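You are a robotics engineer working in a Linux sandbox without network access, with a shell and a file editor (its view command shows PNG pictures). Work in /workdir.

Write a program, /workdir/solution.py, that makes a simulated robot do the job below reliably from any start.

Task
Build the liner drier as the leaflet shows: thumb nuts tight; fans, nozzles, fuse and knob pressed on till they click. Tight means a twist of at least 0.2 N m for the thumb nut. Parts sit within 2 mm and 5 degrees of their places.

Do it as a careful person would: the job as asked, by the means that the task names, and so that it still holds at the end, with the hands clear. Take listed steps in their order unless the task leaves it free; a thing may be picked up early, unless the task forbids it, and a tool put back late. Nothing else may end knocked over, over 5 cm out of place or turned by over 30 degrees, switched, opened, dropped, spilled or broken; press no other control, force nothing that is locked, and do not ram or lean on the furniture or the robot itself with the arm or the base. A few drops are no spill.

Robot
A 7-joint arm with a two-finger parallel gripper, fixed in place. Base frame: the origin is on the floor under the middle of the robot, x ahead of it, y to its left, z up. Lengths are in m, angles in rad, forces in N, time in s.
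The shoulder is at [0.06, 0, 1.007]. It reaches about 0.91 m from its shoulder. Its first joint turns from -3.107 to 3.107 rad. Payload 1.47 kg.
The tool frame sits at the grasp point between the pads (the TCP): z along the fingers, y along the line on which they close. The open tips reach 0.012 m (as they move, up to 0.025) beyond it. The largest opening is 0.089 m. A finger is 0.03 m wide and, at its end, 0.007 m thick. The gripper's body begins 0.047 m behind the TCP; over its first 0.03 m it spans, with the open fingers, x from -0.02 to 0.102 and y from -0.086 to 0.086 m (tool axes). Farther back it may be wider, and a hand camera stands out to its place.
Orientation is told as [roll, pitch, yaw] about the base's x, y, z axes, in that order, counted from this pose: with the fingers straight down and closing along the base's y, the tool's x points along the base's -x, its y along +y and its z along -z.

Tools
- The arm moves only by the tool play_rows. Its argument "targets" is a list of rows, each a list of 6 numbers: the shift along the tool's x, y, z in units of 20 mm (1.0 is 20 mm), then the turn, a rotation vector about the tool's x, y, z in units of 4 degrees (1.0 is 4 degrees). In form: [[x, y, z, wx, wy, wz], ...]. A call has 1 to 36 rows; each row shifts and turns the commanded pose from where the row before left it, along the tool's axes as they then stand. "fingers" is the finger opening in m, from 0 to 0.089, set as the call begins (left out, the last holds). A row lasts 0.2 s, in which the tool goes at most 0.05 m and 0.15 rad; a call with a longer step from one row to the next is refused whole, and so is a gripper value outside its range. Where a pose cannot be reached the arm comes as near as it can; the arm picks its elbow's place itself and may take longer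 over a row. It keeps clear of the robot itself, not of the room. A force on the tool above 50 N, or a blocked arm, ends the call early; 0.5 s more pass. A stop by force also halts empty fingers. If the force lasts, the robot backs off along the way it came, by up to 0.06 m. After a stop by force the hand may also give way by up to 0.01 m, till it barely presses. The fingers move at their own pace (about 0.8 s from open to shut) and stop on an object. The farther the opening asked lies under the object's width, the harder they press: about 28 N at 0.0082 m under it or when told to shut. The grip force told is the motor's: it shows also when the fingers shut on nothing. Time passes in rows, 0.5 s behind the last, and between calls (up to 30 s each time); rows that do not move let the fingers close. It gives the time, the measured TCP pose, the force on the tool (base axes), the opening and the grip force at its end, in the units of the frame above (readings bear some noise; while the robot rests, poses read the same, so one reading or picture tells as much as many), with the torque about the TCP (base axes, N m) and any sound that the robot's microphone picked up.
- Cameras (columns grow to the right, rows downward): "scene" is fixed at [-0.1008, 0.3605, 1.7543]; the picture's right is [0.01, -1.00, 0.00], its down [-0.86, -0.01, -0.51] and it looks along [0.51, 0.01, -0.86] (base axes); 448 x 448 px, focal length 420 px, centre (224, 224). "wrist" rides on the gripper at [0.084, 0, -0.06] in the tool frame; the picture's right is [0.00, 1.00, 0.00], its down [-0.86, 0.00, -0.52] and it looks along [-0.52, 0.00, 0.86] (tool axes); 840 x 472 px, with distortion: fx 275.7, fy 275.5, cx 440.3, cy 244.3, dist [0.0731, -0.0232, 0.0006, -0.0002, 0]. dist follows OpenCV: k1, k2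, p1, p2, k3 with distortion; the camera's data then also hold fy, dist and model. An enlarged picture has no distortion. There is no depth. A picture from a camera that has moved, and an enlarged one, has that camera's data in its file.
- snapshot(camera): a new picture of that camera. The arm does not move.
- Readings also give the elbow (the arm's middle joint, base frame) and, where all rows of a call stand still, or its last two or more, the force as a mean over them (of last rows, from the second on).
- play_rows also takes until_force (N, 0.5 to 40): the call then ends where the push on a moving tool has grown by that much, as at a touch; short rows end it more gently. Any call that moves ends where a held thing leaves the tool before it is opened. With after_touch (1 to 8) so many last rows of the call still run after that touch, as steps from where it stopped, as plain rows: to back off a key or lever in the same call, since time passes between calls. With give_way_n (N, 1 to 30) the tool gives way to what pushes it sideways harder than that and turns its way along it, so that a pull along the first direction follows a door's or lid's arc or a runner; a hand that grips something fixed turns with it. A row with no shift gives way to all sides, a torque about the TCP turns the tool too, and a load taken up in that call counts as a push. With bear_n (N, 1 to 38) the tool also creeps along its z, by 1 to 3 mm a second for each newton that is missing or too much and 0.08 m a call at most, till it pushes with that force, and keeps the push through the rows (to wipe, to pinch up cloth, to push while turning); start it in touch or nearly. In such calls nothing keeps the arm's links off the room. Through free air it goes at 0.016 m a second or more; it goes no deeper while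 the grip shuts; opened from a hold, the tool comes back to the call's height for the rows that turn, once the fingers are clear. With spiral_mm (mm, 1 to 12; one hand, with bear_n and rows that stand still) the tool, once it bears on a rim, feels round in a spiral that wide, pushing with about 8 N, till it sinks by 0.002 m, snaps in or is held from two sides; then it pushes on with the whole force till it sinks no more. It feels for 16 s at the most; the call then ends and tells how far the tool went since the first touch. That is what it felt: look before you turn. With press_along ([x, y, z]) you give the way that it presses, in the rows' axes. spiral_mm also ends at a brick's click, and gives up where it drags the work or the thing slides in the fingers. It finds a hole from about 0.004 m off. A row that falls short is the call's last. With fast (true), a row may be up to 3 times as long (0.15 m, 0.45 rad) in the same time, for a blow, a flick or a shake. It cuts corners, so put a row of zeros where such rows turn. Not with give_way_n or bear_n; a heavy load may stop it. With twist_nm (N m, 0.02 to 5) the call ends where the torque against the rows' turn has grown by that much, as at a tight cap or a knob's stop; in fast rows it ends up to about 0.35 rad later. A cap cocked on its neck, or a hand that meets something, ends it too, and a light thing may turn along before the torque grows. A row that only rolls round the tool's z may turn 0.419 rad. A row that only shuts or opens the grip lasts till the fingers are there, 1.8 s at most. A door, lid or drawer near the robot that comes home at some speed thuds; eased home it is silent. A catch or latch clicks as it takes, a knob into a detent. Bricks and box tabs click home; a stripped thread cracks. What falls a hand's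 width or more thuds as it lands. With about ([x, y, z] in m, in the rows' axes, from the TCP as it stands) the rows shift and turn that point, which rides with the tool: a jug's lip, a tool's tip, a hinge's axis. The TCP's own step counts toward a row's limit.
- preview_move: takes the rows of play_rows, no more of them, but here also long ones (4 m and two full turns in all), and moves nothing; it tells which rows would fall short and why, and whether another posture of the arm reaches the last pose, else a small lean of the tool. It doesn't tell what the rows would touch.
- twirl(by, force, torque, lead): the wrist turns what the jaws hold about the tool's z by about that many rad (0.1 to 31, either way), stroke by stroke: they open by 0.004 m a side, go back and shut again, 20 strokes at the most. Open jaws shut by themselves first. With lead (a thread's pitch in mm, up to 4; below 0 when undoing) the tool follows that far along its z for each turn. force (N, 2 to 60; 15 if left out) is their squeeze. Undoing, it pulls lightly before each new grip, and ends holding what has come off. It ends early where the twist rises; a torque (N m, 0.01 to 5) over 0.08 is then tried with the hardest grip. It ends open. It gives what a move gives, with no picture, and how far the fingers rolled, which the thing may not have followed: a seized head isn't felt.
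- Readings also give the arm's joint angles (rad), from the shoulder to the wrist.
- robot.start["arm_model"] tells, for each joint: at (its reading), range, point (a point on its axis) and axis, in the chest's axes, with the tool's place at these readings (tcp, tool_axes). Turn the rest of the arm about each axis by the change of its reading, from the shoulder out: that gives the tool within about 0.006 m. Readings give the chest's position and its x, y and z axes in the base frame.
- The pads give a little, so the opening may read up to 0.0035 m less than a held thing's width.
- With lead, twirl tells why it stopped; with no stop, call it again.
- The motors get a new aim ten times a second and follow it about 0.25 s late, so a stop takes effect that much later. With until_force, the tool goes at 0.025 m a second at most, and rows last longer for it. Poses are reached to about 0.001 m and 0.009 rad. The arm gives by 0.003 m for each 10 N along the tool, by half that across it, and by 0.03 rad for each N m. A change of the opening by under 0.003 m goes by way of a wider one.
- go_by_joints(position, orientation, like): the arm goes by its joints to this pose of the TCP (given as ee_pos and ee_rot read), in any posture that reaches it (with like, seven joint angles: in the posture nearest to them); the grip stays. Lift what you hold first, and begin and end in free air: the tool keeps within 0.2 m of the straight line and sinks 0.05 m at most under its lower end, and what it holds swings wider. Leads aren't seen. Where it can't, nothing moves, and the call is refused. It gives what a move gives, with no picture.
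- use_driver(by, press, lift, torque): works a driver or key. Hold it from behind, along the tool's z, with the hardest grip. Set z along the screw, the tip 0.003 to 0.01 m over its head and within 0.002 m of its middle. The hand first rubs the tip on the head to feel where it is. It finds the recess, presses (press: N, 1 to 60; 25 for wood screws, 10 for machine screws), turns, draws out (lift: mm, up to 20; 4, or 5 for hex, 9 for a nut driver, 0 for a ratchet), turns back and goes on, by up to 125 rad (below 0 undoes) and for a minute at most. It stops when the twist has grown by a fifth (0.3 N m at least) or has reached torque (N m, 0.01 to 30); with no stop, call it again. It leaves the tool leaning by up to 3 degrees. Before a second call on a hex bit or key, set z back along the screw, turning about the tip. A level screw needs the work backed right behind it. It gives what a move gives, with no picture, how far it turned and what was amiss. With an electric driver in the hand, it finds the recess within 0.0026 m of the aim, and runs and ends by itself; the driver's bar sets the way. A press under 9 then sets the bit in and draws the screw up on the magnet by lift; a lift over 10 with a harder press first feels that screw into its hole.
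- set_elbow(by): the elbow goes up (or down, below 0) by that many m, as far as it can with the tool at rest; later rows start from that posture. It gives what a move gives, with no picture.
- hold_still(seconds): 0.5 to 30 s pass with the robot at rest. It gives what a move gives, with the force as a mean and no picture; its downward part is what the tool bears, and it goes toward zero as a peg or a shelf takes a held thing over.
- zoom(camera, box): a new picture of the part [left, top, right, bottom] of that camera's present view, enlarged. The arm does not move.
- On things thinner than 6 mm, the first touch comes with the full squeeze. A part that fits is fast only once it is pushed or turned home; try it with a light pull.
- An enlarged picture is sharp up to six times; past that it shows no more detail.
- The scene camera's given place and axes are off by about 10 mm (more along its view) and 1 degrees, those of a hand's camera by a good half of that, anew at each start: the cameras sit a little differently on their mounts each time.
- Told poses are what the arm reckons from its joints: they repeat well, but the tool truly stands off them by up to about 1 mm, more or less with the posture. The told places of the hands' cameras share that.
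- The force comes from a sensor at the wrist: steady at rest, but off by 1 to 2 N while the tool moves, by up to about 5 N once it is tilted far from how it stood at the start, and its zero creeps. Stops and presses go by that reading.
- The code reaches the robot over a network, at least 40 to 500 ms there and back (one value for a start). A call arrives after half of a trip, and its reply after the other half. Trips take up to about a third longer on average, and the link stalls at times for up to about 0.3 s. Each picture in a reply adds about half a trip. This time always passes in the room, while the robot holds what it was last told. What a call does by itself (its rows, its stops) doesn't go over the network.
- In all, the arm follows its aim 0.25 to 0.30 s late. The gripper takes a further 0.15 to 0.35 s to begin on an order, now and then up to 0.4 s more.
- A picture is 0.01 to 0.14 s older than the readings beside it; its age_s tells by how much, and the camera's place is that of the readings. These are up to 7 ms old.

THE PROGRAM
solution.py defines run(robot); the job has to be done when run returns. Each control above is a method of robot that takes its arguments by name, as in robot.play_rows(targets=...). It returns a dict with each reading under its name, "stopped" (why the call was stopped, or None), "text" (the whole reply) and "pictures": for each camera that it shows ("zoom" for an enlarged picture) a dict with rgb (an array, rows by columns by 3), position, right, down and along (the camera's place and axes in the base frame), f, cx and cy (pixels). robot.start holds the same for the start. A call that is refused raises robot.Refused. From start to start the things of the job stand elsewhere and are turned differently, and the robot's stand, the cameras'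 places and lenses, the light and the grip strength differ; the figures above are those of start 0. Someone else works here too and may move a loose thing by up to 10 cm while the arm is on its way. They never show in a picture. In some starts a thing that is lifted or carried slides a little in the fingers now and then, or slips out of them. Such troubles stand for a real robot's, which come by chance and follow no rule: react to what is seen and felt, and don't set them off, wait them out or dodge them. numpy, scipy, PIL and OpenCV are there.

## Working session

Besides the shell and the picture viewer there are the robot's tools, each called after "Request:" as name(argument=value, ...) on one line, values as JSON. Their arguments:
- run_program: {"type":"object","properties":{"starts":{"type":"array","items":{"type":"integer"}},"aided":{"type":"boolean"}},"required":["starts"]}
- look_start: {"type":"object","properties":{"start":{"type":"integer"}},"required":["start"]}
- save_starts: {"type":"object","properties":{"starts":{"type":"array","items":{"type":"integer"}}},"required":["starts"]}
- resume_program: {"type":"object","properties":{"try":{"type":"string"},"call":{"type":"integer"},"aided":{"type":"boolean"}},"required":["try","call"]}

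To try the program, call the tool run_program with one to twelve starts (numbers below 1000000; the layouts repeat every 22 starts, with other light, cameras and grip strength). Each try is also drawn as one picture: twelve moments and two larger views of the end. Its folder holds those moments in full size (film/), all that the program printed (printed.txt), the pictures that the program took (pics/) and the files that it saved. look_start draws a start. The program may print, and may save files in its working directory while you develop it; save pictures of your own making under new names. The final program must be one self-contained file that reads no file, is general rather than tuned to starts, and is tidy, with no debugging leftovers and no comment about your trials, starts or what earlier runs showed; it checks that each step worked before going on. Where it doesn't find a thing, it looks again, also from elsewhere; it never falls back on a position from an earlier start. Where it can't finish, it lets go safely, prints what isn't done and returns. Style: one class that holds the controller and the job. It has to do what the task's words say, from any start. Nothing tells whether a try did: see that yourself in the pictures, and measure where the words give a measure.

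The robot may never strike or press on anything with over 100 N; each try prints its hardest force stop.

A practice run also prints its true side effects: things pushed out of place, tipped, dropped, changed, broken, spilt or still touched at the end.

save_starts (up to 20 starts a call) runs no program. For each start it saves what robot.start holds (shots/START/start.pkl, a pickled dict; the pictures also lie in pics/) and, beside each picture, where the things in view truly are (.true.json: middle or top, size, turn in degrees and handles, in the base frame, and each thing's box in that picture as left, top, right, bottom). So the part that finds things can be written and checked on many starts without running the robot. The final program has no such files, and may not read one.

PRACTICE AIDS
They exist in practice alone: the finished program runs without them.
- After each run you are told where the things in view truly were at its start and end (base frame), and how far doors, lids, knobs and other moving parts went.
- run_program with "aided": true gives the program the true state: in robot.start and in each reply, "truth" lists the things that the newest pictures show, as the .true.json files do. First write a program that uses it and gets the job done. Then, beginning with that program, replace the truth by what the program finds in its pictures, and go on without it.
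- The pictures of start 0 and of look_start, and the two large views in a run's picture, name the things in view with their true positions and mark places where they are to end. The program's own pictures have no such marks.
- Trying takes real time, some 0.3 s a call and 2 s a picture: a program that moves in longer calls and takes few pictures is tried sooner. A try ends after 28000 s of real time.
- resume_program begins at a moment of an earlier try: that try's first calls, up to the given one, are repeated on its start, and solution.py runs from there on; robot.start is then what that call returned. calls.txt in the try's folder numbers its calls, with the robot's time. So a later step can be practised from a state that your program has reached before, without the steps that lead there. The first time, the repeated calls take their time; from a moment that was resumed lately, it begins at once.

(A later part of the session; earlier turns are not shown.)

```bash
cd /workdir && cat src/h_job.py | sed -n 341,670p
```

```text
        """Looks whether the step's part sits in its place: from where the hand is, and then from two more sides."""
        def pictures():
            return [self.look_at([(SLAB, self.site.base)], 0.005), self.look_at([(job.kind.form, self.site.base @ job.seat)], 0.015)]

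        seen = self.inspect(job, pictures(), [job.seat])
        if not seen.home:
            views = [view for _ in self.circle_over(carry(self.site.base, job.seat[:3, 3]), 0.25, 2) for view in pictures()]
            guesses = [shifted(job.seat, Z * job.entry * share) @ pose(axes=lean) for share in (0, 0.5, 1) for lean in tilts([0, 12], 18)]
            seen = self.inspect(job, views, guesses)
        return seen

    # -------- handling loose parts

    def plan(self, job):
        """The part to take for this step and the way to move it, or None if none can be gripped where it lies."""
        parts = [part for part in self.loose if part.kind is job.kind]
        maps = [obstacles(self.site, self.bodies(part)) for part in parts]
        seat = self.site.base @ shifted(job.seat, Z * job.short)
        for choices in zip_longest(*[stages(self.site, others, job.kind, part.pose, seat) for part, others in zip(parts, maps)]):
            plans = [(best_transfer(others, job.kind, part.pose, *choice), part, others) for part, others, choice in zip(parts, maps, choices) if choice]
            plans = [Record(**vars(plan), part=part, maps=others) for plan, part, others in plans if plan]
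            if plans:
                return min(plans, key=lambda plan: plan.cost)
        return None

    def approach(self, part, tool, opening):
        """Goes to a pose short of the tool's, and looks whether the part and those round it lie as they did.
        Gives the close view if they do."""
        self.travel(tool @ pose(-Z * 0.11), opening)
        self.review([self.look_around(part.pose[:3, 3], 0.14)], part.pose[:3, 3])
        view = self.lost_near is None and self.look_at([(part.kind.form, part.pose)], 0.012)
        return view and self.locate(part, [view]) and view

    def shove(self, job):
        """Pushes a part with the shut finger tips to where it can be gripped."""
        for part in self.loose:
            plan = part.kind is job.kind and best_shove(self.site, obstacles(self.site, self.bodies(part)), part.kind, part.pose)
            if plan:
                break
        else:
            raise LookupError(f"the {job.kind.name} can't be reached")
        if self.approach(part, plan.start, 0):
            self.play([shifted(plan.start, Z * 0.03)], 0.025)
            if self.play([plan.start], 0.003, until_force=4):
                self.play([shifted(self.tool, Z * 0.002)])
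            self.play([shifted(self.tool, (plan.end - plan.start)[:3, 3])], 0.004, until_force=8)
            self.forget(part)
            self.play([shifted(self.tool, Z * 0.003 - plan.way * 0.005), shifted(self.tool, Z * HOVER - plan.way * 0.005)], 0.015)

    def pick(self, plan):
        """Takes the part up as planned, unless what it sees on the way calls for another plan."""
        part, variant = plan.part, inv(plan.part.pose) @ plan.start

        def grasp():
            """The planned grip on the part as it now shows. If it has to be, it is raised or drawn in a little, or not turned along."""
            tool, planned = part.pose @ variant @ plan.grip, plan.start @ plan.grip
            frames = [tool[:3, :3], planned[:3, :3]][:1 + (norm(turn_of(tool @ inv(planned))) < rad(6))]
            tools = np.array([pose(tool[:3, 3] + Z * up - heading(bearing(tool[:3, 3])) * back, axes)
                              for axes in frames for back in (0, 0.0015, 0.003) for up in (0, 0.001, 0.002)])
            return next(iter(tools[np.isfinite(strain(plan.maps, pose(Z * 0.0005) @ tools, plan.width, plan.opening))]), None)

        view = self.approach(part, plan.start @ plan.grip, plan.opening)
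        if not view or grasp() is None:
            return
        self.play([grasp() @ pose(-Z * HOVER)], 0.025)
        tool = grasp() if self.locate(part, [view, self.look_at([(part.kind.form, part.pose)], 0.012)]) else None
        if tool is None:
            return
        touched = self.play([tool @ pose(-Z * 0.004)], 0.005, until_force=5) or self.play([tool], 0.001, until_force=5)
        self.forget(part)
        if not touched or norm((tool - self.tool)[:3, 3]) < 0.002:
            self.set_fingers(0)
        if abs(self.width - plan.width + 0.001) > (0.008 if plan.loose else 0.0035):
            self.set_fingers(plan.opening)
            self.withdraw()
            raise RuntimeError("the fingers didn't close on the part")
        offset = inv(part.pose @ variant @ plan.grip) @ self.tool
        offset[1, 3] = 0
        self.held = Record(kind=part.kind, grip=plan.grip @ offset, width=plan.width, exact=not plan.loose, known=False, tries=0)
        self.maps, self.lost_near = plan.maps, None
        self.play([shifted(self.tool, Z * 0.01), shifted(self.tool, Z * HOVER)], 0.015)
        self.measure_grip()

    def choose_goal(self, job, seat_too):
        """The best goal for the part as it is now held, and whether that is its seat."""
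        held, seat = self.held, self.site.base @ shifted(job.seat, Z * job.short)
        for goals, _ in islice(stages(self.site, self.maps, held.kind, self.held_body()[1], seat), 0 if seat_too else 1, None):
            for lift in (0.001, 0.003 if goals.final else 0.005):
                eased = Record(**{**vars(goals), "poses": pose(Z * lift) @ goals.poses, "steepest": goals.steepest + rad(3)})
                costs, ends = best_goals(self.maps, eased, held.grip[None], held.width)
                if np.isfinite(costs[0]):
                    return shifted(ends[0], -Z * (lift if goals.final else 0.001)), goals.final
        spot = next(iter(free_spots(self.site, self.maps, 1)), self.tool[:3, 3])
        place = turn(Z * (bearing(spot) - bearing(self.tool[:3, 3]))) @ self.held_body()[1][:3, :3]
        return rested(self.site, held.kind.form, pose(spot - place @ held.kind.form.middle, place)), False

    def unload(self, idle):
        """Backs off till the arm no longer presses."""
        for _ in range(2):
            push = (self.force - idle) @ self.tool[:3, :3]
            if norm(push) > 2.5:
                self.play([self.tool @ pose(push * GIVE)])

    def let_go(self):
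        opening, self.held = max(self.width, self.held.width) + 2 * FINGER_GAP, None
        for _ in range(3):
            if self.width < min(opening, 0.089) - 0.003:
                self.set_fingers(opening)

    def withdraw(self):
        self.play([self.tool @ pose(-Z * 0.01), self.tool @ pose(-Z * HOVER)], 0.015)

    def put_down(self, goal):
        """Sets the held part down on the bench."""
        held = self.held
        self.travel(shifted(goal, Z * (0.03 if held.known else 0.06)) @ held.grip)
        self.measure_grip()
        tool, idle = goal @ held.grip, self.force
        if norm(turn_of(tool @ inv(self.tool))) > 0.3:
            raise RuntimeError("the part has swung in the fingers")
        if not self.play([shifted(tool, Z * 0.004)], 0.004, until_force=4):
            self.play([shifted(tool, -Z * 0.001)], 0.001, until_force=3)
        self.unload(idle)
        self.loose.append(Record(kind=held.kind, pose=rested(self.site, held.kind.form, squared(held.kind, self.held_body()[1]))))
        self.let_go()
        self.remap()
        self.withdraw()

    # -------- building parts in

    def line_up(self, job, local):
        """Looks at the held part and at its goal on the base, and gives the goal's pose as it shows from here."""
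        form, base = self.held.kind.form, self.site.base
        views = [self.look_at([(SLAB, base)], 0.005), self.look_at([self.held_body(), (form, shifted(base @ local, Z * (job.entry - job.short)))], 0.008)]
        self.measure_grip(views[1])
        base = self.measure_base(views, self.held_body())
        goal = base @ local
        for other in self.seated:
            if other.kind is job.carrier and norm((other.seat - local)[:2, 3]) < 0.01:
                seen = fit(other.kind.form, base @ other.seat, views, (1, 0.5, 0.25), (0.001, 0.001, 1e-4, 0.003, 0.003, 0.01), [self.held_body(), (SLAB, base)])
                goal = shifted(goal, (seen.pose[:3, 3] - goal[:3, 3]) * [1, 1, 0])
        return goal

    def press(self, force, **options):
        """Bears straight down with this force."""
        self.play([self.tool] * 8, bear_n=force, press_along=(-self.tool[2, :3]).tolist(), **options)

    def insert(self, job, goal):
        """Brings the held part into its fit, and presses it if it is to click. Tells whether it is in far enough to be let go."""
        held, local, entry = self.held, inv(self.site.base) @ goal, job.entry - job.short
        clear = max(entry + 0.02, 0.012 - headroom(self.maps.near, self.site.bench, goal[None], skin_of(held.kind.form, 0.004))[0])
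        held.tries, self.fast = held.tries + 1, False
        self.travel(shifted(goal, Z * clear) @ held.grip)
        goal = self.line_up(job, local)
        tool = goal @ held.grip
        cost = strain(self.maps, shifted(tool, Z * 0.004)[None], held.width, round(held.width + 2 * FINGER_GAP, 3))[0]
        if not held.known or np.isinf(cost) or norm(turn_of(tool @ inv(self.tool))) > 0.1:
            return False

        def gap():
            return (self.held_body()[1] - goal)[2, 3]

        self.play([shifted(tool, Z * clear)])
        idle = self.force
        if not self.play([shifted(tool, Z * (entry + 0.002))], 0.004, until_force=4):
            self.settle(shifted(tool, Z * (entry + 0.002)))
            self.play([shifted(tool, -Z * (0 if job.kind is MOTOR else 0.006 if job.kind is NUT else 0.003))], 0.001, until_force=4)
        if abs(gap() - entry) < 0.004:
            self.press(8, spiral_mm=3)
        if abs(gap()) > 0.003 and not self.fast:
            self.measure_grip()
        if job.finish == "click" and (self.fast or gap() < entry - 0.003):
            for force in (8, 12, 16):
                self.press(force, give_way_n=2)
                if self.fast:
                    break
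            else:
                self.measure_grip()
        self.unload(idle)
        upside_down = job.kind is NUT and gap() < -0.003  # it looks the same either way up, but then its thread doesn't catch
        if not upside_down and (self.fast or gap() < (entry - 0.003 if job.finish == "click" else max(0.003, entry - 0.008))):
            return True
        self.play([shifted(self.tool, Z * (max(entry - gap(), 0) + 0.005))], 0.005)
        if upside_down:
            held.grip = turned_over(NUT) @ held.grip
        return False

    def come_over(self, point, opening):
        """Takes the upright hand to where its finger tips stand a little over the point. Gives the pose that has them at it."""
        terms = arm_terms(pose(point + Z * tip_reach(opening), DOWN))
        tools = np.array([tool_from([*terms[:3], 0, 0, roll]) for roll in np.linspace(-2.4, 2.4, 17)])
        tool = tools[(np.minimum(strain(self.maps, tools, opening, opening), 9) + 0.1 * self.effort(tools)).argmin()]
        self.travel(shifted(tool, Z * 0.03), opening)
        return tool

    def screw(self, torque):
        """Turns the nut between the fingers till it is tight, then lifts the hand and turns the wrist back from its end."""
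        for _ in range(5):
            stopped = self.note(self.robot.twirl(by=30, force=15, torque=torque, lead=NUT_PITCH))["stopped"]
            if stopped:
                break
        self.fast = "torque asked for" in str(stopped)
        if self.width < NUT_OPENING - 0.003:
            self.set_fingers(NUT_OPENING)
        self.withdraw()
        self.play([self.tool @ pose(axes=turn(Z * (np.clip(self.wrist_angle, -2, 2) - self.wrist_angle)))])

    def make_fast(self, job, place):
        """For a part that sits in its fit but isn't fast: screws it on once more, or presses it home with the shut finger tips."""
        if job.finish == "screw":
            self.play([self.come_over(place[:3, 3] + Z * NUT_HOLD, NUT_OPENING)], 0.004, until_force=4)
            self.screw(NUT_TORQUES[1])
        else:
            tool, idle = self.come_over(place[:3, 3] + Z * job.kind.form.high[2], 0), self.force
            self.play([shifted(tool, -Z * 0.003)], 0.002, until_force=4)
            for force in (12, 20, 28):
                if not self.fast:
                    self.press(force)
            self.unload(idle)
            self.withdraw()

    def finish(self, job):
        """Deals with a part that has left the fingers at its seat, and tells whether the step is done.
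        A part that isn't home and can't be made fast counts as loose again."""
        for chance in (True, True, False):
            seen = self.check_seat(job)
            sure = self.fast or not job.finish
            if seen.home and not sure and job.kind is NUT and not chance:
                seen.pose = seen.pose @ turned_over(NUT)
            elif seen.home and (sure or not chance) or self.fast and job.finish == "click":
                self.seated.append(job)
                self.unsure += [] if sure else [job.kind.name]
                self.lost_near = None
                self.remap()
                return True
            if not (chance and job.finish and seen.entered):
                break
            self.make_fast(job, seen.pose)
        if seen.share > 0.4:
            self.loose.append(seen)
            self.lost_near = None
        self.remap()
        return False

    def attempt(self, job):
        """One move toward getting a step done. Tells whether it is done."""
        if not self.held:
            at_seat = self.lost_near is not None and norm((self.lost_near - carry(self.site.base, job.seat[:3, 3]))[:2]) < 0.015
            if at_seat and self.missing()[job.kind.name] and self.finish(job):
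                return True
            if self.lost_near is not None:
                self.search()
            if not any(part.kind is job.kind for part in self.loose):
                raise LookupError(f"no {job.kind.name} is to be found")
            self.fast, plan = False, self.plan(job)
            if plan:
                self.pick(plan)
            else:
                self.shove(job)
        if not self.held:
            return False
        goal, final = self.choose_goal(job, self.held.known and self.held.tries < 3)
        if not final:
            self.put_down(goal)
        if not final or not self.insert(job, goal):
            return False
        self.lost_near = self.held_body()[1][:3, 3]
        self.let_go()
        if job.finish == "screw":
            self.settle(pose(self.lost_near + Z * (NUT_HOLD + tip_reach(NUT_OPENING)), swing(self.tool[:3, 2], -Z) @ self.tool[:3, :3]))
            self.screw(NUT_TORQUES[0])
        else:
            self.withdraw()
        return self.finish(job)

    def do(self, job):
        if self.missing()[job.kind.name]:
            self.lost_near = carry(self.site.base, job.seat[:3, 3])
        for _ in range(MOVES_PER_STEP):
            try:
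                if self.attempt(job):
                    return
            except (RuntimeError, self.robot.Refused) as mishap:
                print(f"{job.kind.name}: {mishap}")
        raise LookupError(f"the {job.kind.name} wouldn't go into its place")

    def undone(self):
        return [job for job in STEPS if not any(job is other for other in self.seated)]

    def check_work(self):
        """Strikes off the steps whose parts can be seen and no longer sit in their places, the uppermost first."""
        views = self.views_of_work(2)
        for job in self.seated[::-1]:
            if job.kind not in (MOTOR, FAN) and not self.inspect(job, views, [job.seat]).home and not self.check_seat(job).home:
                self.seated = [other for other in self.seated if other is not job]

    def stand_clear(self):
        """Sets down what is still in the fingers, and lifts the hand away from the work."""
        for _ in range(3):
            try:
                if self.held:
                    self.put_down(self.choose_goal(self.undone()[0], False)[0])
                return self.regain()
            except (RuntimeError, self.robot.Refused) as mishap:
                print(f"standing clear: {mishap}")

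    def build(self):
        try:
            self.survey()
            for _ in range(2):
                if self.undone():
                    for job in self.undone():
                        self.do(job)
                    self.check_work()
        except (LookupError, RuntimeError, self.robot.Refused) as trouble:
            print(f"Stopped: {trouble}.")
        self.stand_clear()
        undone = [job.kind.name for job in self.undone()]
        print(f"Not in place: {', '.join(undone)}." if undone else "All parts of the liner drier are in place.")
        if self.unsure:
            print(f"In place, but not heard to click: {', '.join(self.unsure)}.")


def run(robot):
    Builder(robot).build()
```

```bash
cd /workdir && cat src/a_geo.py src/b_models.py
```

```text
"""Builds the liner drier as its leaflet shows.

Every part is known by its shape. The program finds the parts by fitting these shapes to the edges in
the hand camera's pictures, plans each grip against a height map of the bench, measures the part again
in the fingers, sets it in its place by feel and checks it there before it goes on.
"""
from functools import lru_cache
from itertools import islice, product, zip_longest
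from types import SimpleNamespace as Record

import cv2
import numpy as np
from scipy import ndimage
from scipy.optimize import least_squares
from scipy.spatial.transform import Rotation

MM = 1e-3
X, Y, Z = np.eye(3)
inv, norm, rad = np.linalg.inv, np.linalg.norm, np.radians


# ---------------------------------------------------------------- poses (4 x 4 matrices)

def unit(v):
    return v / np.maximum(norm(v, axis=-1, keepdims=True), 1e-12)


def turn(vector):
    return Rotation.from_rotvec(vector).as_matrix()


def turn_of(matrix):
    return Rotation.from_matrix(matrix[:3, :3]).as_rotvec()


def heading(angle):
    return np.stack([np.cos(angle), np.sin(angle), np.zeros_like(angle)], axis=-1)


def pose(origin=(0, 0, 0), axes=np.eye(3)):
    matrix = np.eye(4)
    matrix[:3, :3], matrix[:3, 3] = axes, origin
    return matrix


def carry(matrix, points):
    return points @ matrix[:3, :3].T + matrix[:3, 3]


def shifted(matrix, by):
    return pose(by) @ matrix


def nudged(matrix, step):
    """The pose shifted by step[:3] and turned about its own origin by step[3:6], in base axes."""
    return pose(matrix[:3, 3] + step[:3], turn(step[3:6]) @ matrix[:3, :3])


def swing(start, end):
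    """The shortest turn that takes one direction to another."""
    axis = np.cross(start, end)
    if norm(axis) < 1e-9:
        axis = np.cross(start, X if abs(start[0]) < 0.9 else Y)
    return turn(unit(axis) * angle_between(start, end))


def angle_between(a, b):
    return np.arccos(np.clip(np.sum(unit(a) * unit(b), axis=-1), -1, 1))


def wrap(angle):
    return (angle + np.pi) % (2 * np.pi) - np.pi


# ---------------------------------------------------------------- shapes (given in mm, kept in m)
# A shape is a set of solids with the edges that a camera may see on them. An edge sample is a row of
# nine numbers: its place, its direction, and the way out of the solid.

def line(start, end, out=Z, spacing=3.0):
    start, end = np.array(start, float), np.array(end, float)
    count = int(np.clip(norm(end - start) / spacing, 3, 40))
    places = start + np.outer((np.arange(count) + 0.5) / count, end - start)
    return np.hstack([places * MM, np.tile(np.r_[unit(end - start), unit(np.array(out, float))], (count, 1))])


def circle(radius, centre, out=(0, 1)):
    count = int(np.clip(3 * radius, 16, 48))
    spoke = heading(np.arange(count) * 2 * np.pi / count + radius)
    return np.hstack([(spoke * radius + centre) * MM, np.cross(Z, spoke), unit(spoke * out[0] + Z * out[1])])


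def rectangle(x, y, z, out=Z):
    corners = [(x[0], y[0], z), (x[1], y[0], z), (x[1], y[1], z), (x[0], y[1], z)]
    return np.vstack([line(corners[i - 1], corners[i], out) for i in range(4)])


def turned(profile, at=(0, 0, 0)):
    """A turned solid from its outline of (radius, height) corners: up the outside, down the inside."""
    profile = np.array(profile, float)
    along = unit(np.roll(profile, -1, axis=0) - profile)
    normals = np.c_[along[:, 1], -along[:, 0]]
    edges = [circle(r, np.add(at, Z * z), normals[i] + normals[i - 1]) for i, (r, z) in enumerate(profile) if r > 0]
    reach = profile[:, 0].max()
    return Record(profile=profile * MM, normals=normals, at=np.array(at) * MM, edges=np.vstack(edges),
                  low=np.add(at, [-reach, -reach, profile[:, 1].min()]) * MM,
                  high=np.add(at, [reach, reach, profile[:, 1].max()]) * MM)


def block(x, y, z):
    limits, edges = np.array([sorted(x), sorted(y), sorted(z)], float), []
    for axis in range(3):
        for a, b in ((0, 0), (0, 1), (1, 0), (1, 1)):
            sides = np.roll([0, a, b], axis)
            start, out = limits[[0, 1, 2], sides], np.roll([0, 2 * a - 1, 2 * b - 1], axis)
            edges.append(line(start, start + np.eye(3)[axis] * np.ptp(limits[axis]), out))
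    return Record(profile=None, edges=np.vstack(edges), low=limits[:, 0] * MM, high=limits[:, 1] * MM)


def shape(*solids, marks=(), bulk=()):
    """Marks are further edges on the solids; bulk takes up room but shows no edges and hides nothing."""
    whole = [*solids, *bulk]
    low, high = np.min([s.low for s in whole], axis=0), np.max([s.high for s in whole], axis=0)
    return Record(solids=solids, whole=whole, edges=np.vstack([s.edges for s in solids] + list(marks)), low=low, high=high,
                  middle=(low + high) / 2, radius=norm(high - low) / 2, skins={})


def outline(solid, eye):
    """Edge samples along the two lines where a turned solid's sides curve out of the eye's sight."""
    rows, eye = [np.empty((0, 9))], eye - solid.at
    for start, end, (nr, nz) in zip(solid.profile, np.roll(solid.profile, -1, axis=0), solid.normals):
        length = norm(end - start)
        cosine = (nr * start[0] - nz * (eye[2] - start[1])) / max(nr * np.hypot(*eye[:2]), 1e-9)
        if nr > 0.1 and length > 2.5 * MM and abs(cosine) < 1:
            count = int(max(3, length / (2 * MM)))
            r, z = (start + np.outer((np.arange(count) + 0.5) / count, end - start)).T
            for side in (-1, 1):
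                spoke = heading(np.arctan2(eye[1], eye[0]) + side * np.arccos(cosine))
                fixed = np.tile(np.r_[nr * Z - nz * spoke, nr * spoke + nz * Z], (count, 1))
                rows.append(np.hstack([np.outer(r, spoke) + np.outer(z, Z) + solid.at, fixed]))
    return np.vstack(rows)


def blocked(solid, points, eye):
    """Tells for each point whether the solid lies between it and the eye."""
    rays = eye - points + 1e-12
    near, far = (solid.low - points) / rays, (solid.high - points) / rays
    hit = np.maximum(np.minimum(near, far).max(axis=1), 0) < np.minimum(np.maximum(near, far).min(axis=1), 1)
    if solid.profile is None or not hit.any():
        return hit
    (px, py, pz), (dx, dy, dz) = (points[hit] - solid.at).T[:, :, None], rays[hit].T[:, :, None]
    (r0, z0), (r1, z1) = solid.profile.T, np.roll(solid.profile, -1, axis=0).T
    flat = np.abs(z1 - z0) < 1e-6
    t = (z0 - pz) / dz
    radius = np.hypot(px + t * dx, py + t * dy)
    crossed = flat & (t > 0) & (t < 1) & ((radius - r0) * (radius - r1) < 0)
    slope = (r1 - r0) / np.where(flat, 1, z1 - z0)
    r, dr = r0 + slope * (pz - z0), slope * dz
    a, b, c = dx * dx + dy * dy - dr * dr, px * dx + py * dy - r * dr, px * px + py * py - r * r
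    square = b * b - a * c
    for side in (-1, 1):
        t = (side * np.sqrt(np.maximum(square, 0)) - b) / np.where(a == 0, 1e-15, a)
        crossed |= ~flat & (square > 0) & (t > 0) & (t < 1) & ((pz + t * dz - z0) * (pz + t * dz - z1) < 0)
    hit[hit] = crossed.any(axis=1)
    return hit


def hidden(points, eye, bodies):
    """Tells for each point whether one of the (shape, pose) bodies hides it from the eye."""
    result = np.zeros(len(points), bool)
    for form, place in bodies:
        back = inv(place)
        local_points, local_eye = carry(back, points), carry(back, eye)
        for solid in form.solids:
            result |= blocked(solid, local_points, local_eye)
    return result


# ---------------------------------------------------------------- the kit, the bench and the hand

BENCH_TOP, BOARD_THICKNESS, BASE_HEIGHT = 0.74, 0.008, 0.045
WELLS, STUDS, FUSE_HOLE, KNOB_SHAFT, SLOT = (-100, 100), (-26, 26), (-35, -58), (35, -58), (0, 60)


def pin(radius, height, at):
    return turned([(0, 0.12), (radius, 0.12), (radius, height - 1.1), (radius - 1, height), (0, height)], (*at, 0))


SLAB = shape(block((-144.8, 144.8), (-79.8, 79.8), (-17.7, 0)))
BASE = shape(*SLAB.solids,
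             *[turned([(23, 0.12), (23, 6.7), (19, 7.8), (19, 0.12)], (x, 0, 0)) for x in WELLS],
             *[pin(3, 26.2, (x, 0)) for x in STUDS], pin(3, 12.1, KNOB_SHAFT),
             marks=[circle(14.4, (x, 0, 0)) for x in WELLS]
             + [circle(5.4, (*FUSE_HOLE, 0)), rectangle((-35.65, 35.65), (53.35, 66.65), 0)])
HOLLOWS = shape(*[pin(14.4, 2, (x, 0)) for x in WELLS], pin(5.4, 2, FUSE_HOLE), block((-35.65, 35.65), (53.35, 66.65), (0, 2)))

BOARD = shape(block((-124.5, 124.5), (-134.5, 134.5), (0.12, 8)))
BOARD_SPACING = 0.61


def kind(name, count, form, crown, colour=None, patches=(), two_sided=False):
    """One kind of part, upright on z = 0 as it is built in. Its crown is the outline that shows best from above;
    its patches are samples of the faces that have its colour."""
    patches = np.vstack([np.empty((0, 9)), *patches])
    return Record(name=name, count=count, form=form, crown=crown, colour=colour, patches=patches, two_sided=two_sided,
                  round=form.solids[0].profile is not None, mark=patches[:, :3].mean(axis=0) if len(patches) else form.middle)


def rings(height, *radii, out=(0, 1)):
    return np.vstack([circle(radius, Z * height, out) for radius in radii])


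def belts(*corners):
    return np.vstack([circle(radius, Z * height, (1, 0)) for radius, height in corners])


def window(x, z):
    corners = np.array([(-x, 6, z), (x, 6, z), (x, 6, 42 - z), (-x, 6, 42 - z)])
    return np.vstack([line(corners[i - 1] * [1, y, 1], corners[i] * [1, y, 1], Y * y) for i in range(4) for y in (-1, 1)])


HUE_ANGLES = {"red": 1, "orange": -43, "yellow": -83, "teal": 174, "blue": 121}
MOTOR = kind("motor", 2, shape(turned([(0, 0), (14, 0), (14, 24), (14, 34), (14, 37), (13, 38), (2, 38), (2, 49.2),
                                       (1.2, 50), (0, 50)])), rings(38, 13.5), "blue", [belts((14, 28), (14, 30))])
FAN = kind("fan", 2, shape(turned([(21, 0), (21, 11), (19, 11), (19, 0)]),
                           turned([(0, 0), (8, 0), (8, 12.4), (6, 16), (0, 16)])), rings(11, 21, 19, 8))
DUCT = kind("duct", 2, shape(turned([(33, 0), (33, 3.2), (27, 3.2), (27, 66), (24.2, 66), (24.2, 0)])), rings(66, 27, 24.2), "black")
BAR = kind("clamp bar", 1, shape(block((-71.4, 71.4), (-10.85, 10.85), (0, 8.65)), marks=[circle(3.5, (x, 0, 8.65)) for x in STUDS]),
           rectangle((-71.4, 71.4), (-10.85, 10.85), 8.65), two_sided=True)
NUT = kind("thumb nut", 2, shape(turned([(13.1, 0), (13.25, 11), (12.3, 12), (4.1, 12), (3.3, 11.2), (3.3, 0)]), marks=[rings(12, 4.05)]),
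           rings(12, 12.9, 3.8), "yellow", [rings(12, 8), rings(0, 8, out=(0, -1))], two_sided=True)
KNOB = kind("knob", 1, shape(turned([(0, 0), (13, 0), (13, 12), (12.75, 12), (12.75, 15.3), (11.25, 17), (0, 17)]), marks=[rings(0, 3.1, out=(0, -1))]),
            rings(16, 12.5), "yellow", [rings(17, 1, 2, 3)])
FUSE = kind("fuse", 1, shape(turned([(0, 0), (5, 0), (5, 16), (9, 16), (9, 28.8), (7.8, 30), (0, 30)])),
            rings(29, 8.7), "red", [rings(30, 5), belts((9, 19), (9, 25))])
FILTER = kind("filter", 1, shape(block((-35, 35), (-6, 6), (0, 42)), marks=[window(30, 6)]),
              rectangle((-35, 35), (-21, 21), 12), "blue", [window(32.5, 3)], two_sided=True)
BARREL = kind("heater barrel", 2, shape(turned([(23, 0), (23, 9), (27, 9), (27, 26), (27, 36), (23.5, 36), (23.5, 26), (19, 26), (19, 0)])),
              rings(36, 27, 23.5), "orange", [rings(36, 25.2), belts((27, 14), (27, 21), (27, 31))])
NOZZLE = kind("nozzle", 2, shape(turned([(21.4, 0.6), (23, 2.1), (23, 9), (27, 9), (27, 24), (17, 58.8), (13.4, 58.8),
                                         (18.8, 24.2), (18.8, 9.4), (18.8, 0.6)]),
                                 bulk=[turned([(0, 58), (15, 58), (11, 65), (4, 69), (0, 69)])]),
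              rings(58.8, 17, 13.4), "teal", [belts((27, 16)), rings(33, 24.5, out=(3, 1)), rings(47, 20.5, out=(3, 1))])
RING = kind("spare ring", 1, shape(turned([(10.6, 0), (10.6, 10), (6.4, 10), (6.4, 0)])), rings(10, 10.6, 6.4), "black", [rings(10, 8.5)], two_sided=True)
KINDS = DUCT, BARREL, NOZZLE, FILTER, BAR, FAN, NUT, KNOB, FUSE, RING, MOTOR
NOZZLE_SAG = rad(16)
FILTER_FLAT = pose([0, 0.021, 0.006], turn(X * np.pi / 2))

# The bench's frame has x along the front edge and y toward the back. What stands along the back is kept clear of.
TABLE_CORNER = np.array([-0.46, -0.2])
TABLE = shape(block((298, 397), (165, 264), (0.12, 7)),
              marks=[line((x, -200, 0), (x + 290, -200, 0), spacing=8) for x in (-460, -170, 120, 410)]
              + [line((-460, -200, 0), (-460, 180, 0), spacing=6)])
LEAFLET = shape(block((-456, -35), (0, 4), (0, 345))), pose([0, 0.195, 0.005], turn(-X * rad(28)))
POLISHER = shape(block((-65, 65), (-61, 61), (0.12, 47)), block((33, 57), (-66, -61), (8, 26)),
                 turned([(0, 47), (34, 47), (34, 50.4), (25.5, 60), (25.5, 101), (16, 101), (16, 126), (0, 126)])), pose([0.2, 0.24, 0])
BACK_ROW = shape(block((-25, 105), (265, 365), (0, 32)), turned([(0, 0), (27, 0), (27, 28), (0, 28)], (347, 215, 0)),
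                 block((486, 1100), (85, 222), (0, 5)), *[block((x - 8, x + 8), (215, 280), (0, 13)) for x in (490, 558, 625)],
                 block((400, 1100), (295, 380), (0, 160)), block((-460, 1100), (380, 480), (0, 600)))


def tip_reach(width):
    """How far the finger tips stand beyond the TCP at this opening."""
    return np.sqrt(0.055 ** 2 - (width / 2 - 0.009) ** 2) - 0.030


def finger_blocks(width):
    half, tip = width / 2 / MM, tip_reach(width) / MM
    steps = ((0, 7, 17.5, 0, 15.5), (0, 13.5, 40, 17.5, 15.5), (0, 22, 50, 40, 16), (4, 34, 70, 50, 16))
    return [block((-x, x), (side * (half + inner), side * (half + outer)), (tip - back, tip - front))
            for inner, outer, back, front, x in steps for side in (-1, 1)]


def hand_blocks(width):
    knuckles = max(width / 2 / MM + 42, 62)
    return [block((-21, 21), (-52, 52), (-80, -47)), block((-16, 16), (-knuckles, knuckles), (-95, -47)),
            block((-38, 38), (-55, 55), (-135, -80)), block((-52, -20), (-18, 18), (-110, -62)),
            block((66, 108), (-16, 16), (-85, -47)), block((30, 70), (-8, 8), (-115, -72)),
            block((-45, 45), (-45, 45), (-290, -135))]
```

```bash
cd /workdir && cat src/c_fit.py src/d_arm.py src/e_map.py
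```

```text
# ---------------------------------------------------------------- pictures and shape fitting

def make_view(picture, screens=()):
    """A picture without distortion, its camera's pose, and the bodies (the fingers) that stand before it."""
    axes = Rotation.from_matrix(np.column_stack([picture["right"], picture["down"], picture["along"]])).as_matrix()
    camera = pose(picture["position"], axes)
    return Record(rgb=np.asarray(picture["rgb"], np.uint8), told=camera, camera=camera, f=picture["f"],
                  centre=np.array([picture["cx"], picture["cy"]]) - 0.5, screens=list(screens), layers={})


def project(view, points):
    """The pixels and depths of points."""
    local = (points - view.camera[:3, 3]) @ view.camera[:3, :3]
    depth = np.maximum(local[..., 2], 1e-3)
    return local[..., :2] / depth[..., None] * view.f + view.centre, depth


def inside(view, pixels, margin=3):
    return np.all((pixels > margin) & (pixels < np.array(view.rgb.shape[1::-1]) - 1 - margin), axis=-1)


def rays_of(view, pixels):
    flat = (np.asarray(pixels, float) - view.centre) / view.f
    return unit(np.concatenate([flat, np.ones_like(flat[..., :1])], axis=-1) @ view.camera[:3, :3].T)


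def on_plane(view, pixels, height):
    rays, eye = rays_of(view, pixels), view.camera[:3, 3]
    return eye + rays * (height - eye[2]) / np.minimum(rays[..., 2:], -1e-3)


def sample(image, pixels):
    """The image's values at pixels (rows by columns by 2)."""
    return cv2.remap(image, pixels.astype(np.float32), None, cv2.INTER_LINEAR, borderMode=cv2.BORDER_CONSTANT)


def gradients(view, stride):
    """The picture's structure tensor (xx, xy, yy) for a search in steps of so many pixels, on a grid as coarse."""
    if stride not in view.layers:
        image = cv2.GaussianBlur(np.log(view.rgb.astype(np.float32) + 25), (0, 0), 0.8 * stride)
        gx, gy = (cv2.Sobel(image, cv2.CV_32F, i, 1 - i, scale=stride / 8)[::stride, ::stride] for i in (1, 0))
        view.layers[stride] = np.dstack([(gx * gx).sum(2), (gx * gy).sum(2), (gy * gy).sum(2)])
    return view.layers[stride]


def edge_strength(tensor, nx, ny):
    """How much of an edge with this normal there is: the contrast across it less that along it."""
    xx, xy, yy = tensor[..., 0], tensor[..., 1], tensor[..., 2]
    across = np.maximum(xx * nx * nx + 2 * xy * nx * ny + yy * ny * ny, 0)
    return np.sqrt(across) - 1.5 * np.sqrt(np.maximum(xx + yy - across, 0))


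def visible_edges(form, place, view, screens=()):
    """The shape's edge samples (in its own frame) that the view should show."""
    eye = view.camera[:3, 3]
    local_eye = carry(inv(place), eye)
    edges = np.vstack([form.edges] + [outline(s, local_eye) for s in form.solids if s.profile is not None])
    edges = edges[inside(view, project(view, carry(place, edges[:, :3]))[0])]
    lifted = carry(place, edges[:, :3] + 0.15 * MM * edges[:, 6:])
    return edges[~hidden(lifted, eye, [(form, place), *view.screens, *screens])]


def edges_in_view(view, place, edges):
    """The edge samples' places, pixels, normals in the picture and m per pixel."""
    points = carry(place, edges[:, :3])
    pixels, depth = project(view, points)
    ahead = unit(project(view, points + 0.1 * MM * edges[:, 3:6] @ place[:3, :3].T)[0] - pixels)
    return points, pixels, ahead[:, ::-1] * [-1, 1], depth / view.f


def match_edges(view, place, edges, spread):
    """Looks across each edge sample, about spread (m) far, for the picture's edge. Gives the samples' places,
    how far off their edges are (m), the direction of that, and how much each match counts (0 to 1)."""
    points, pixels, normals, scale = edges_in_view(view, place, edges)
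    width = np.maximum(spread / scale, 0.7)
    stride = int(2 ** np.clip(np.floor(np.log2(np.median(width) / 3)), 0, 3))
    reach = int(min(np.ceil(2.5 * np.median(width) / stride) + 2, 30))
    steps = np.arange(-reach, reach + 1) * stride
    tensor = sample(gradients(view, stride), (pixels[:, None] + steps[:, None] * normals[:, None]) / stride)
    strength = np.maximum(edge_strength(tensor, normals[:, :1], normals[:, 1:]), 0)
    before, here, after = strength[:, :-2], strength[:, 1:-1], strength[:, 2:]
    offsets = steps[1:-1] + stride * 0.5 * (after - before) / np.maximum(2 * here - before - after, 1e-9)
    peak = (here > before) & (here >= after)
    offsets = np.where(peak, offsets, 0)
    worth = peak * here ** 2 / (here ** 2 + 0.025 ** 2) * np.exp(-0.5 * (offsets / width[:, None]) ** 2)
    best = np.arange(len(points)), worth.argmax(axis=1)
    slant = np.sum(normals * (pixels - view.centre), axis=1) / view.f
    across = np.c_[normals, -slant] @ view.camera[:3, :3].T
    return points, offsets[best] * scale, across, worth[best]


def sparseness(view, points):
    """A weight for each edge sample, such that those which fall on one spot of the picture count as one."""
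    pixels, depth = project(view, points)
    spots = np.rint(pixels * depth.mean() / view.f / 0.002) @ [1, 10000]
    _, which, crowd = np.unique(spots, return_inverse=True, return_counts=True)
    return 1 / crowd[which]


def fit(form, place, views, spreads=(2, 1, 0.5, 0.25), hold=(0.02,) * 3 + (1,) * 3, screens=()):
    """Moves the shape till its edges lie on those in the views. The spreads (mm) narrow the search stage by
    stage; hold tells how far (m and rad, base axes) the pose is expected to lie from its start.
    Gives the pose, how much of its edges was found, and what share of them that is."""
    start, stiffness = place, 1 / np.square(hold)
    for spread in spreads:
        seen = [(view, visible_edges(form, place, view, screens)) for view in views]
        seen = [(view, edges) for view, edges in seen if len(edges) > 5]
        for _ in range(4):
            drift = np.r_[place[:3, 3] - start[:3, 3], turn_of(place @ inv(start))]
            matrix, vector = np.diag(stiffness), -stiffness * drift
            matches = [match_edges(view, place, edges, spread * MM) for view, edges in seen]
            for points, offsets, across, worth in matches:
                rows = np.c_[across, np.cross(points - place[:3, 3], across)]
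                weighted = rows.T * worth / (2 * spread * MM) ** 2
                matrix, vector = matrix + weighted @ rows, vector + weighted @ offsets
            place = nudged(place, np.linalg.solve(matrix, vector))
    counts = [(sparseness(view, points), worth) for (view, _), (points, _, _, worth) in zip(seen, matches)]
    found, shown = sum(weight @ worth for weight, worth in counts), sum(weight.sum() for weight, _ in counts)
    return Record(pose=place, found=found, share=found / max(shown, 50))


# ---------------------------------------------------------------- the arm

SHOULDER = np.array([0.06, 0, 1.007])
UPPER_ARM, FOREARM, FOREARM_BEND, WRIST_OFFSET, HAND_LENGTH = 0.2977, 0.3511, 0.2225, 0.076, 0.247
DOWN = np.diag([-1.0, 1, -1])
OUTWARD = np.diag([1.0, -1, -1])
ROLL_LIMIT = 2.65


def bearing(points):
    return np.arctan2(points[..., 1], points[..., 0] - SHOULDER[0])


def arm_terms(tool):
    """A tool pose as seen along the arm: bearing, radius, height, lean (two numbers) and roll. With no roll
    the camera faces away from the robot; joint 7 ends shortly before it faces the robot."""
    origin = tool[:3, 3]
    local = turn(-Z * bearing(origin)) @ tool[:3, :3]
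    lean = swing(-Z, local[:, 2])
    side, joint = lean.T @ local[:, 0], posture(tool[None]).roll[0]
    return np.r_[bearing(origin), np.hypot(*(origin - SHOULDER)[:2]), origin[2], turn_of(lean)[:2],
                 joint + wrap(np.arctan2(side[1], side[0]) - joint)]


def tool_from(terms):
    angle, radius, height, lean_x, lean_y, roll = terms
    return pose(heading(angle) * radius + [SHOULDER[0], 0, height],
                turn(Z * angle) @ turn([lean_x, lean_y, 0]) @ turn(Z * roll) @ OUTWARD)


def posture(tools):
    """How the arm would stand, elbow up, for a stack of tool poses: its elbow, its wrist and that joint's axis, the
    length it has to spare, and the angles of joints 5, 6 and 7."""
    origin, fingers, camera_side = tools[:, :3, 3], tools[:, :3, 2], tools[:, :3, 0]
    neck = origin - HAND_LENGTH * fingers
    forearm = unit(neck - SHOULDER) + 0.3 * Z
    for _ in range(6):
        offset = unit(forearm - fingers * np.sum(forearm * fingers, axis=1, keepdims=True))
        wrist = neck - WRIST_OFFSET * offset
        span, way = norm(wrist - SHOULDER, axis=1, keepdims=True), unit(wrist - SHOULDER)
        level = unit(np.cross(way, Z))
        along = np.clip((UPPER_ARM ** 2 - FOREARM ** 2 + span ** 2) / (2 * span), -UPPER_ARM, UPPER_ARM)
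        elbow = SHOULDER + way * along + np.cross(level, way) * np.sqrt(UPPER_ARM ** 2 - along ** 2)
        link = unit(wrist - elbow)
        forearm = link * np.cos(FOREARM_BEND) - np.cross(level, link) * np.sin(FOREARM_BEND)
    hinge = np.cross(offset, fingers)
    return Record(elbow=elbow, wrist=wrist, hinge=hinge, span=span[:, 0], spare=UPPER_ARM + FOREARM - span[:, 0],
                  twist=angle_between(hinge, -level), bend=angle_between(forearm, fingers),
                  roll=np.arctan2(np.sum(hinge * camera_side, axis=1), np.sum(offset * camera_side, axis=1)))


def elbow_up_joints(tool):
    """Roughly the joint angles of the posture that posture() describes."""
    arm = posture(tool[None])
    elbow, wrist = arm.elbow[0] - SHOULDER, arm.wrist[0] - SHOULDER
    around = np.arctan2(wrist[1], wrist[0])
    return [around, np.arctan2(elbow @ heading(around), elbow[2]) - 0.177, 0.0,
            angle_between(elbow, wrist - elbow) + 0.4, 0.0, arm.bend[0], -arm_terms(tool)[5]]


def within_reach(tool):
    """The pose, drawn in toward the robot as far as the arm needs."""
    for _ in range(60):
        if posture(tool[None]).spare[0] > 0.004:
            break
        tool = shifted(tool, -0.004 * heading(bearing(tool[:3, 3])))
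    return tool


# ---------------------------------------------------------------- the height map of the bench

CELL, MAP_CORNER, MAP_SIZE = 0.002, np.array([-0.8, -0.5]), (900, 480)


def ticks(start, end, spacing):
    return np.linspace(start, end, int(np.ceil(norm(np.subtract(end, start)) / spacing)) + 1)


def skin(solids, spacing):
    """Points spread over the outside of solids. Turned ones are taken as closed at both ends."""
    clouds = []
    for solid in solids:
        if solid.profile is None:
            for axis in range(3):
                spans = [(a, b) if i == axis else ticks(a, b, spacing) for i, (a, b) in enumerate(zip(solid.low, solid.high))]
                clouds.append(np.stack(np.meshgrid(*spans), axis=-1).reshape(-1, 3))
        else:
            corners = np.vstack([[0, solid.low[2]], solid.profile[:solid.profile[:, 1].argmax() + 1], [0, solid.high[2]]])
            for radius, height in np.vstack([ticks(a, b, spacing) for a, b in zip(corners, corners[1:])]):
                clouds.append(heading(ticks(0, 2 * np.pi, spacing / max(radius, 1e-6))) * radius + Z * height + solid.at)
    return np.vstack(clouds)


def skin_of(form, spacing):
    if spacing not in form.skins:
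        form.skins[spacing] = skin(form.whole, spacing)
    return form.skins[spacing]


def cells_of(bench, points):
    flat = (points[..., :2] - bench[:2, 3]) @ bench[:2, :2]
    index = np.clip(np.rint((flat - MAP_CORNER) / CELL).astype(int), 0, np.subtract(MAP_SIZE, 1))
    return index[..., 0], index[..., 1]


def raised(heights, bench, bodies):
    """The height map with these (shape, pose) bodies added."""
    heights = heights.copy()
    for form, place in bodies:
        points = carry(place, skin_of(form, 0.7 * CELL))
        np.maximum.at(heights, cells_of(bench, points), points[:, 2].astype(np.float32))
    return heights


def widened(heights, margin):
    size = 2 * int(round(margin / CELL)) + 1
    return cv2.dilate(heights, cv2.getStructuringElement(cv2.MORPH_ELLIPSE, (size, size)))


def headroom(heights, bench, tools, points):
    """For each of a stack of poses, how far the lowest of the points that it carries stays over the map."""
    local = inv(bench) @ tools
    local[:, :2, 3] -= MAP_CORNER - CELL / 2
    local[:, :2] /= CELL
    local[:, 2, 3] += bench[2, 3]
    x, y, z = (local[:, :3].astype(np.float32) @ np.c_[points, np.ones(len(points))].T.astype(np.float32)).transpose(1, 0, 2)
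    under = heights[np.clip(x.astype(int), 0, MAP_SIZE[0] - 1), np.clip(y.astype(int), 0, MAP_SIZE[1] - 1)]
    return (z - under).min(axis=1)


def survey_site(views, guess):
    """The bench's frame with two height maps: the floor that parts lie on, and all that is fixed."""
    flat = (0.02, 0.02, 1e-5, 1e-4, 1e-4, 1)
    starts = level_guesses(views, guess, (-0.1, 0.1), (-0.1, 0.1), TABLE.edges[TABLE.edges[:, 2] < 0.2 * MM][::2],
                           rad(np.arange(-8, 8.1, 0.5)), 3, 0.004)
    bench = max((fit(TABLE, start, views, (8, 4, 2, 1), flat) for start in starts + [guess]), key=lambda r: r.share).pose
    bench = pose([*bench[:2, 3], guess[2, 3]], turn(Z * np.arctan2(bench[1, 0], bench[0, 0])))
    x, y = np.meshgrid(*[corner + np.arange(size) * CELL for corner, size in zip(MAP_CORNER, MAP_SIZE)], indexing="ij")
    floor = np.where((x > TABLE_CORNER[0]) & (y > TABLE_CORNER[1]), bench[2, 3], bench[2, 3] - 0.1).astype(np.float32)
    low = [(TABLE, bench)]
    for side in (-0.5 * BOARD_SPACING, 0.5 * BOARD_SPACING):
        starts = level_guesses(views, bench, (side - 0.12, side + 0.12), (-0.12, 0.12), rectangle((-124.5, 124.5), (-134.5, 134.5), 8)[::2],
                               rad(np.arange(-10, 10.1, 1)), 1, 0.004)
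        low += [(BOARD, fit(BOARD, start, views, (4, 2, 1), flat).pose) for start in starts]
    tall = [(form, fit(form, bench @ place, views, (12, 8, 4, 2, 1), flat).pose) for form, place in (LEAFLET, POLISHER)]
    floor = raised(floor, bench, low)
    fixed = raised(floor, bench, tall)
    for solid in BACK_ROW.solids:
        within = (x >= solid.low[0]) & (x <= solid.high[0]) & (y >= solid.low[1]) & (y <= solid.high[1])
        fixed[within] = np.maximum(fixed[within], bench[2, 3] + solid.high[2])
    return Record(bench=bench, bare_floor=floor, bare_fixed=fixed, tall=tall)


def brim(site, bodies):
    """How high a loose part may rest, with these bodies on the bench."""
    return widened(raised(site.stand, site.bench, bodies), 0.004)


def stand_base(site, base):
    """Adds the base to the site's maps. A loose part rests no lower than the floor."""
    floor = raised(site.bare_floor, site.bench, [(SLAB, base)])
    hollow = raised(np.zeros_like(floor), site.bench, [(HOLLOWS, base)]) > 0
    site.floor = -widened(-floor - hollow * np.float32(SLAB.low[2]), 0.004)
    site.stand = raised(site.bare_floor, site.bench, [(BASE, base)])
    site.base, site.fixed = base, raised(site.bare_fixed, site.bench, [(BASE, base)])
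```

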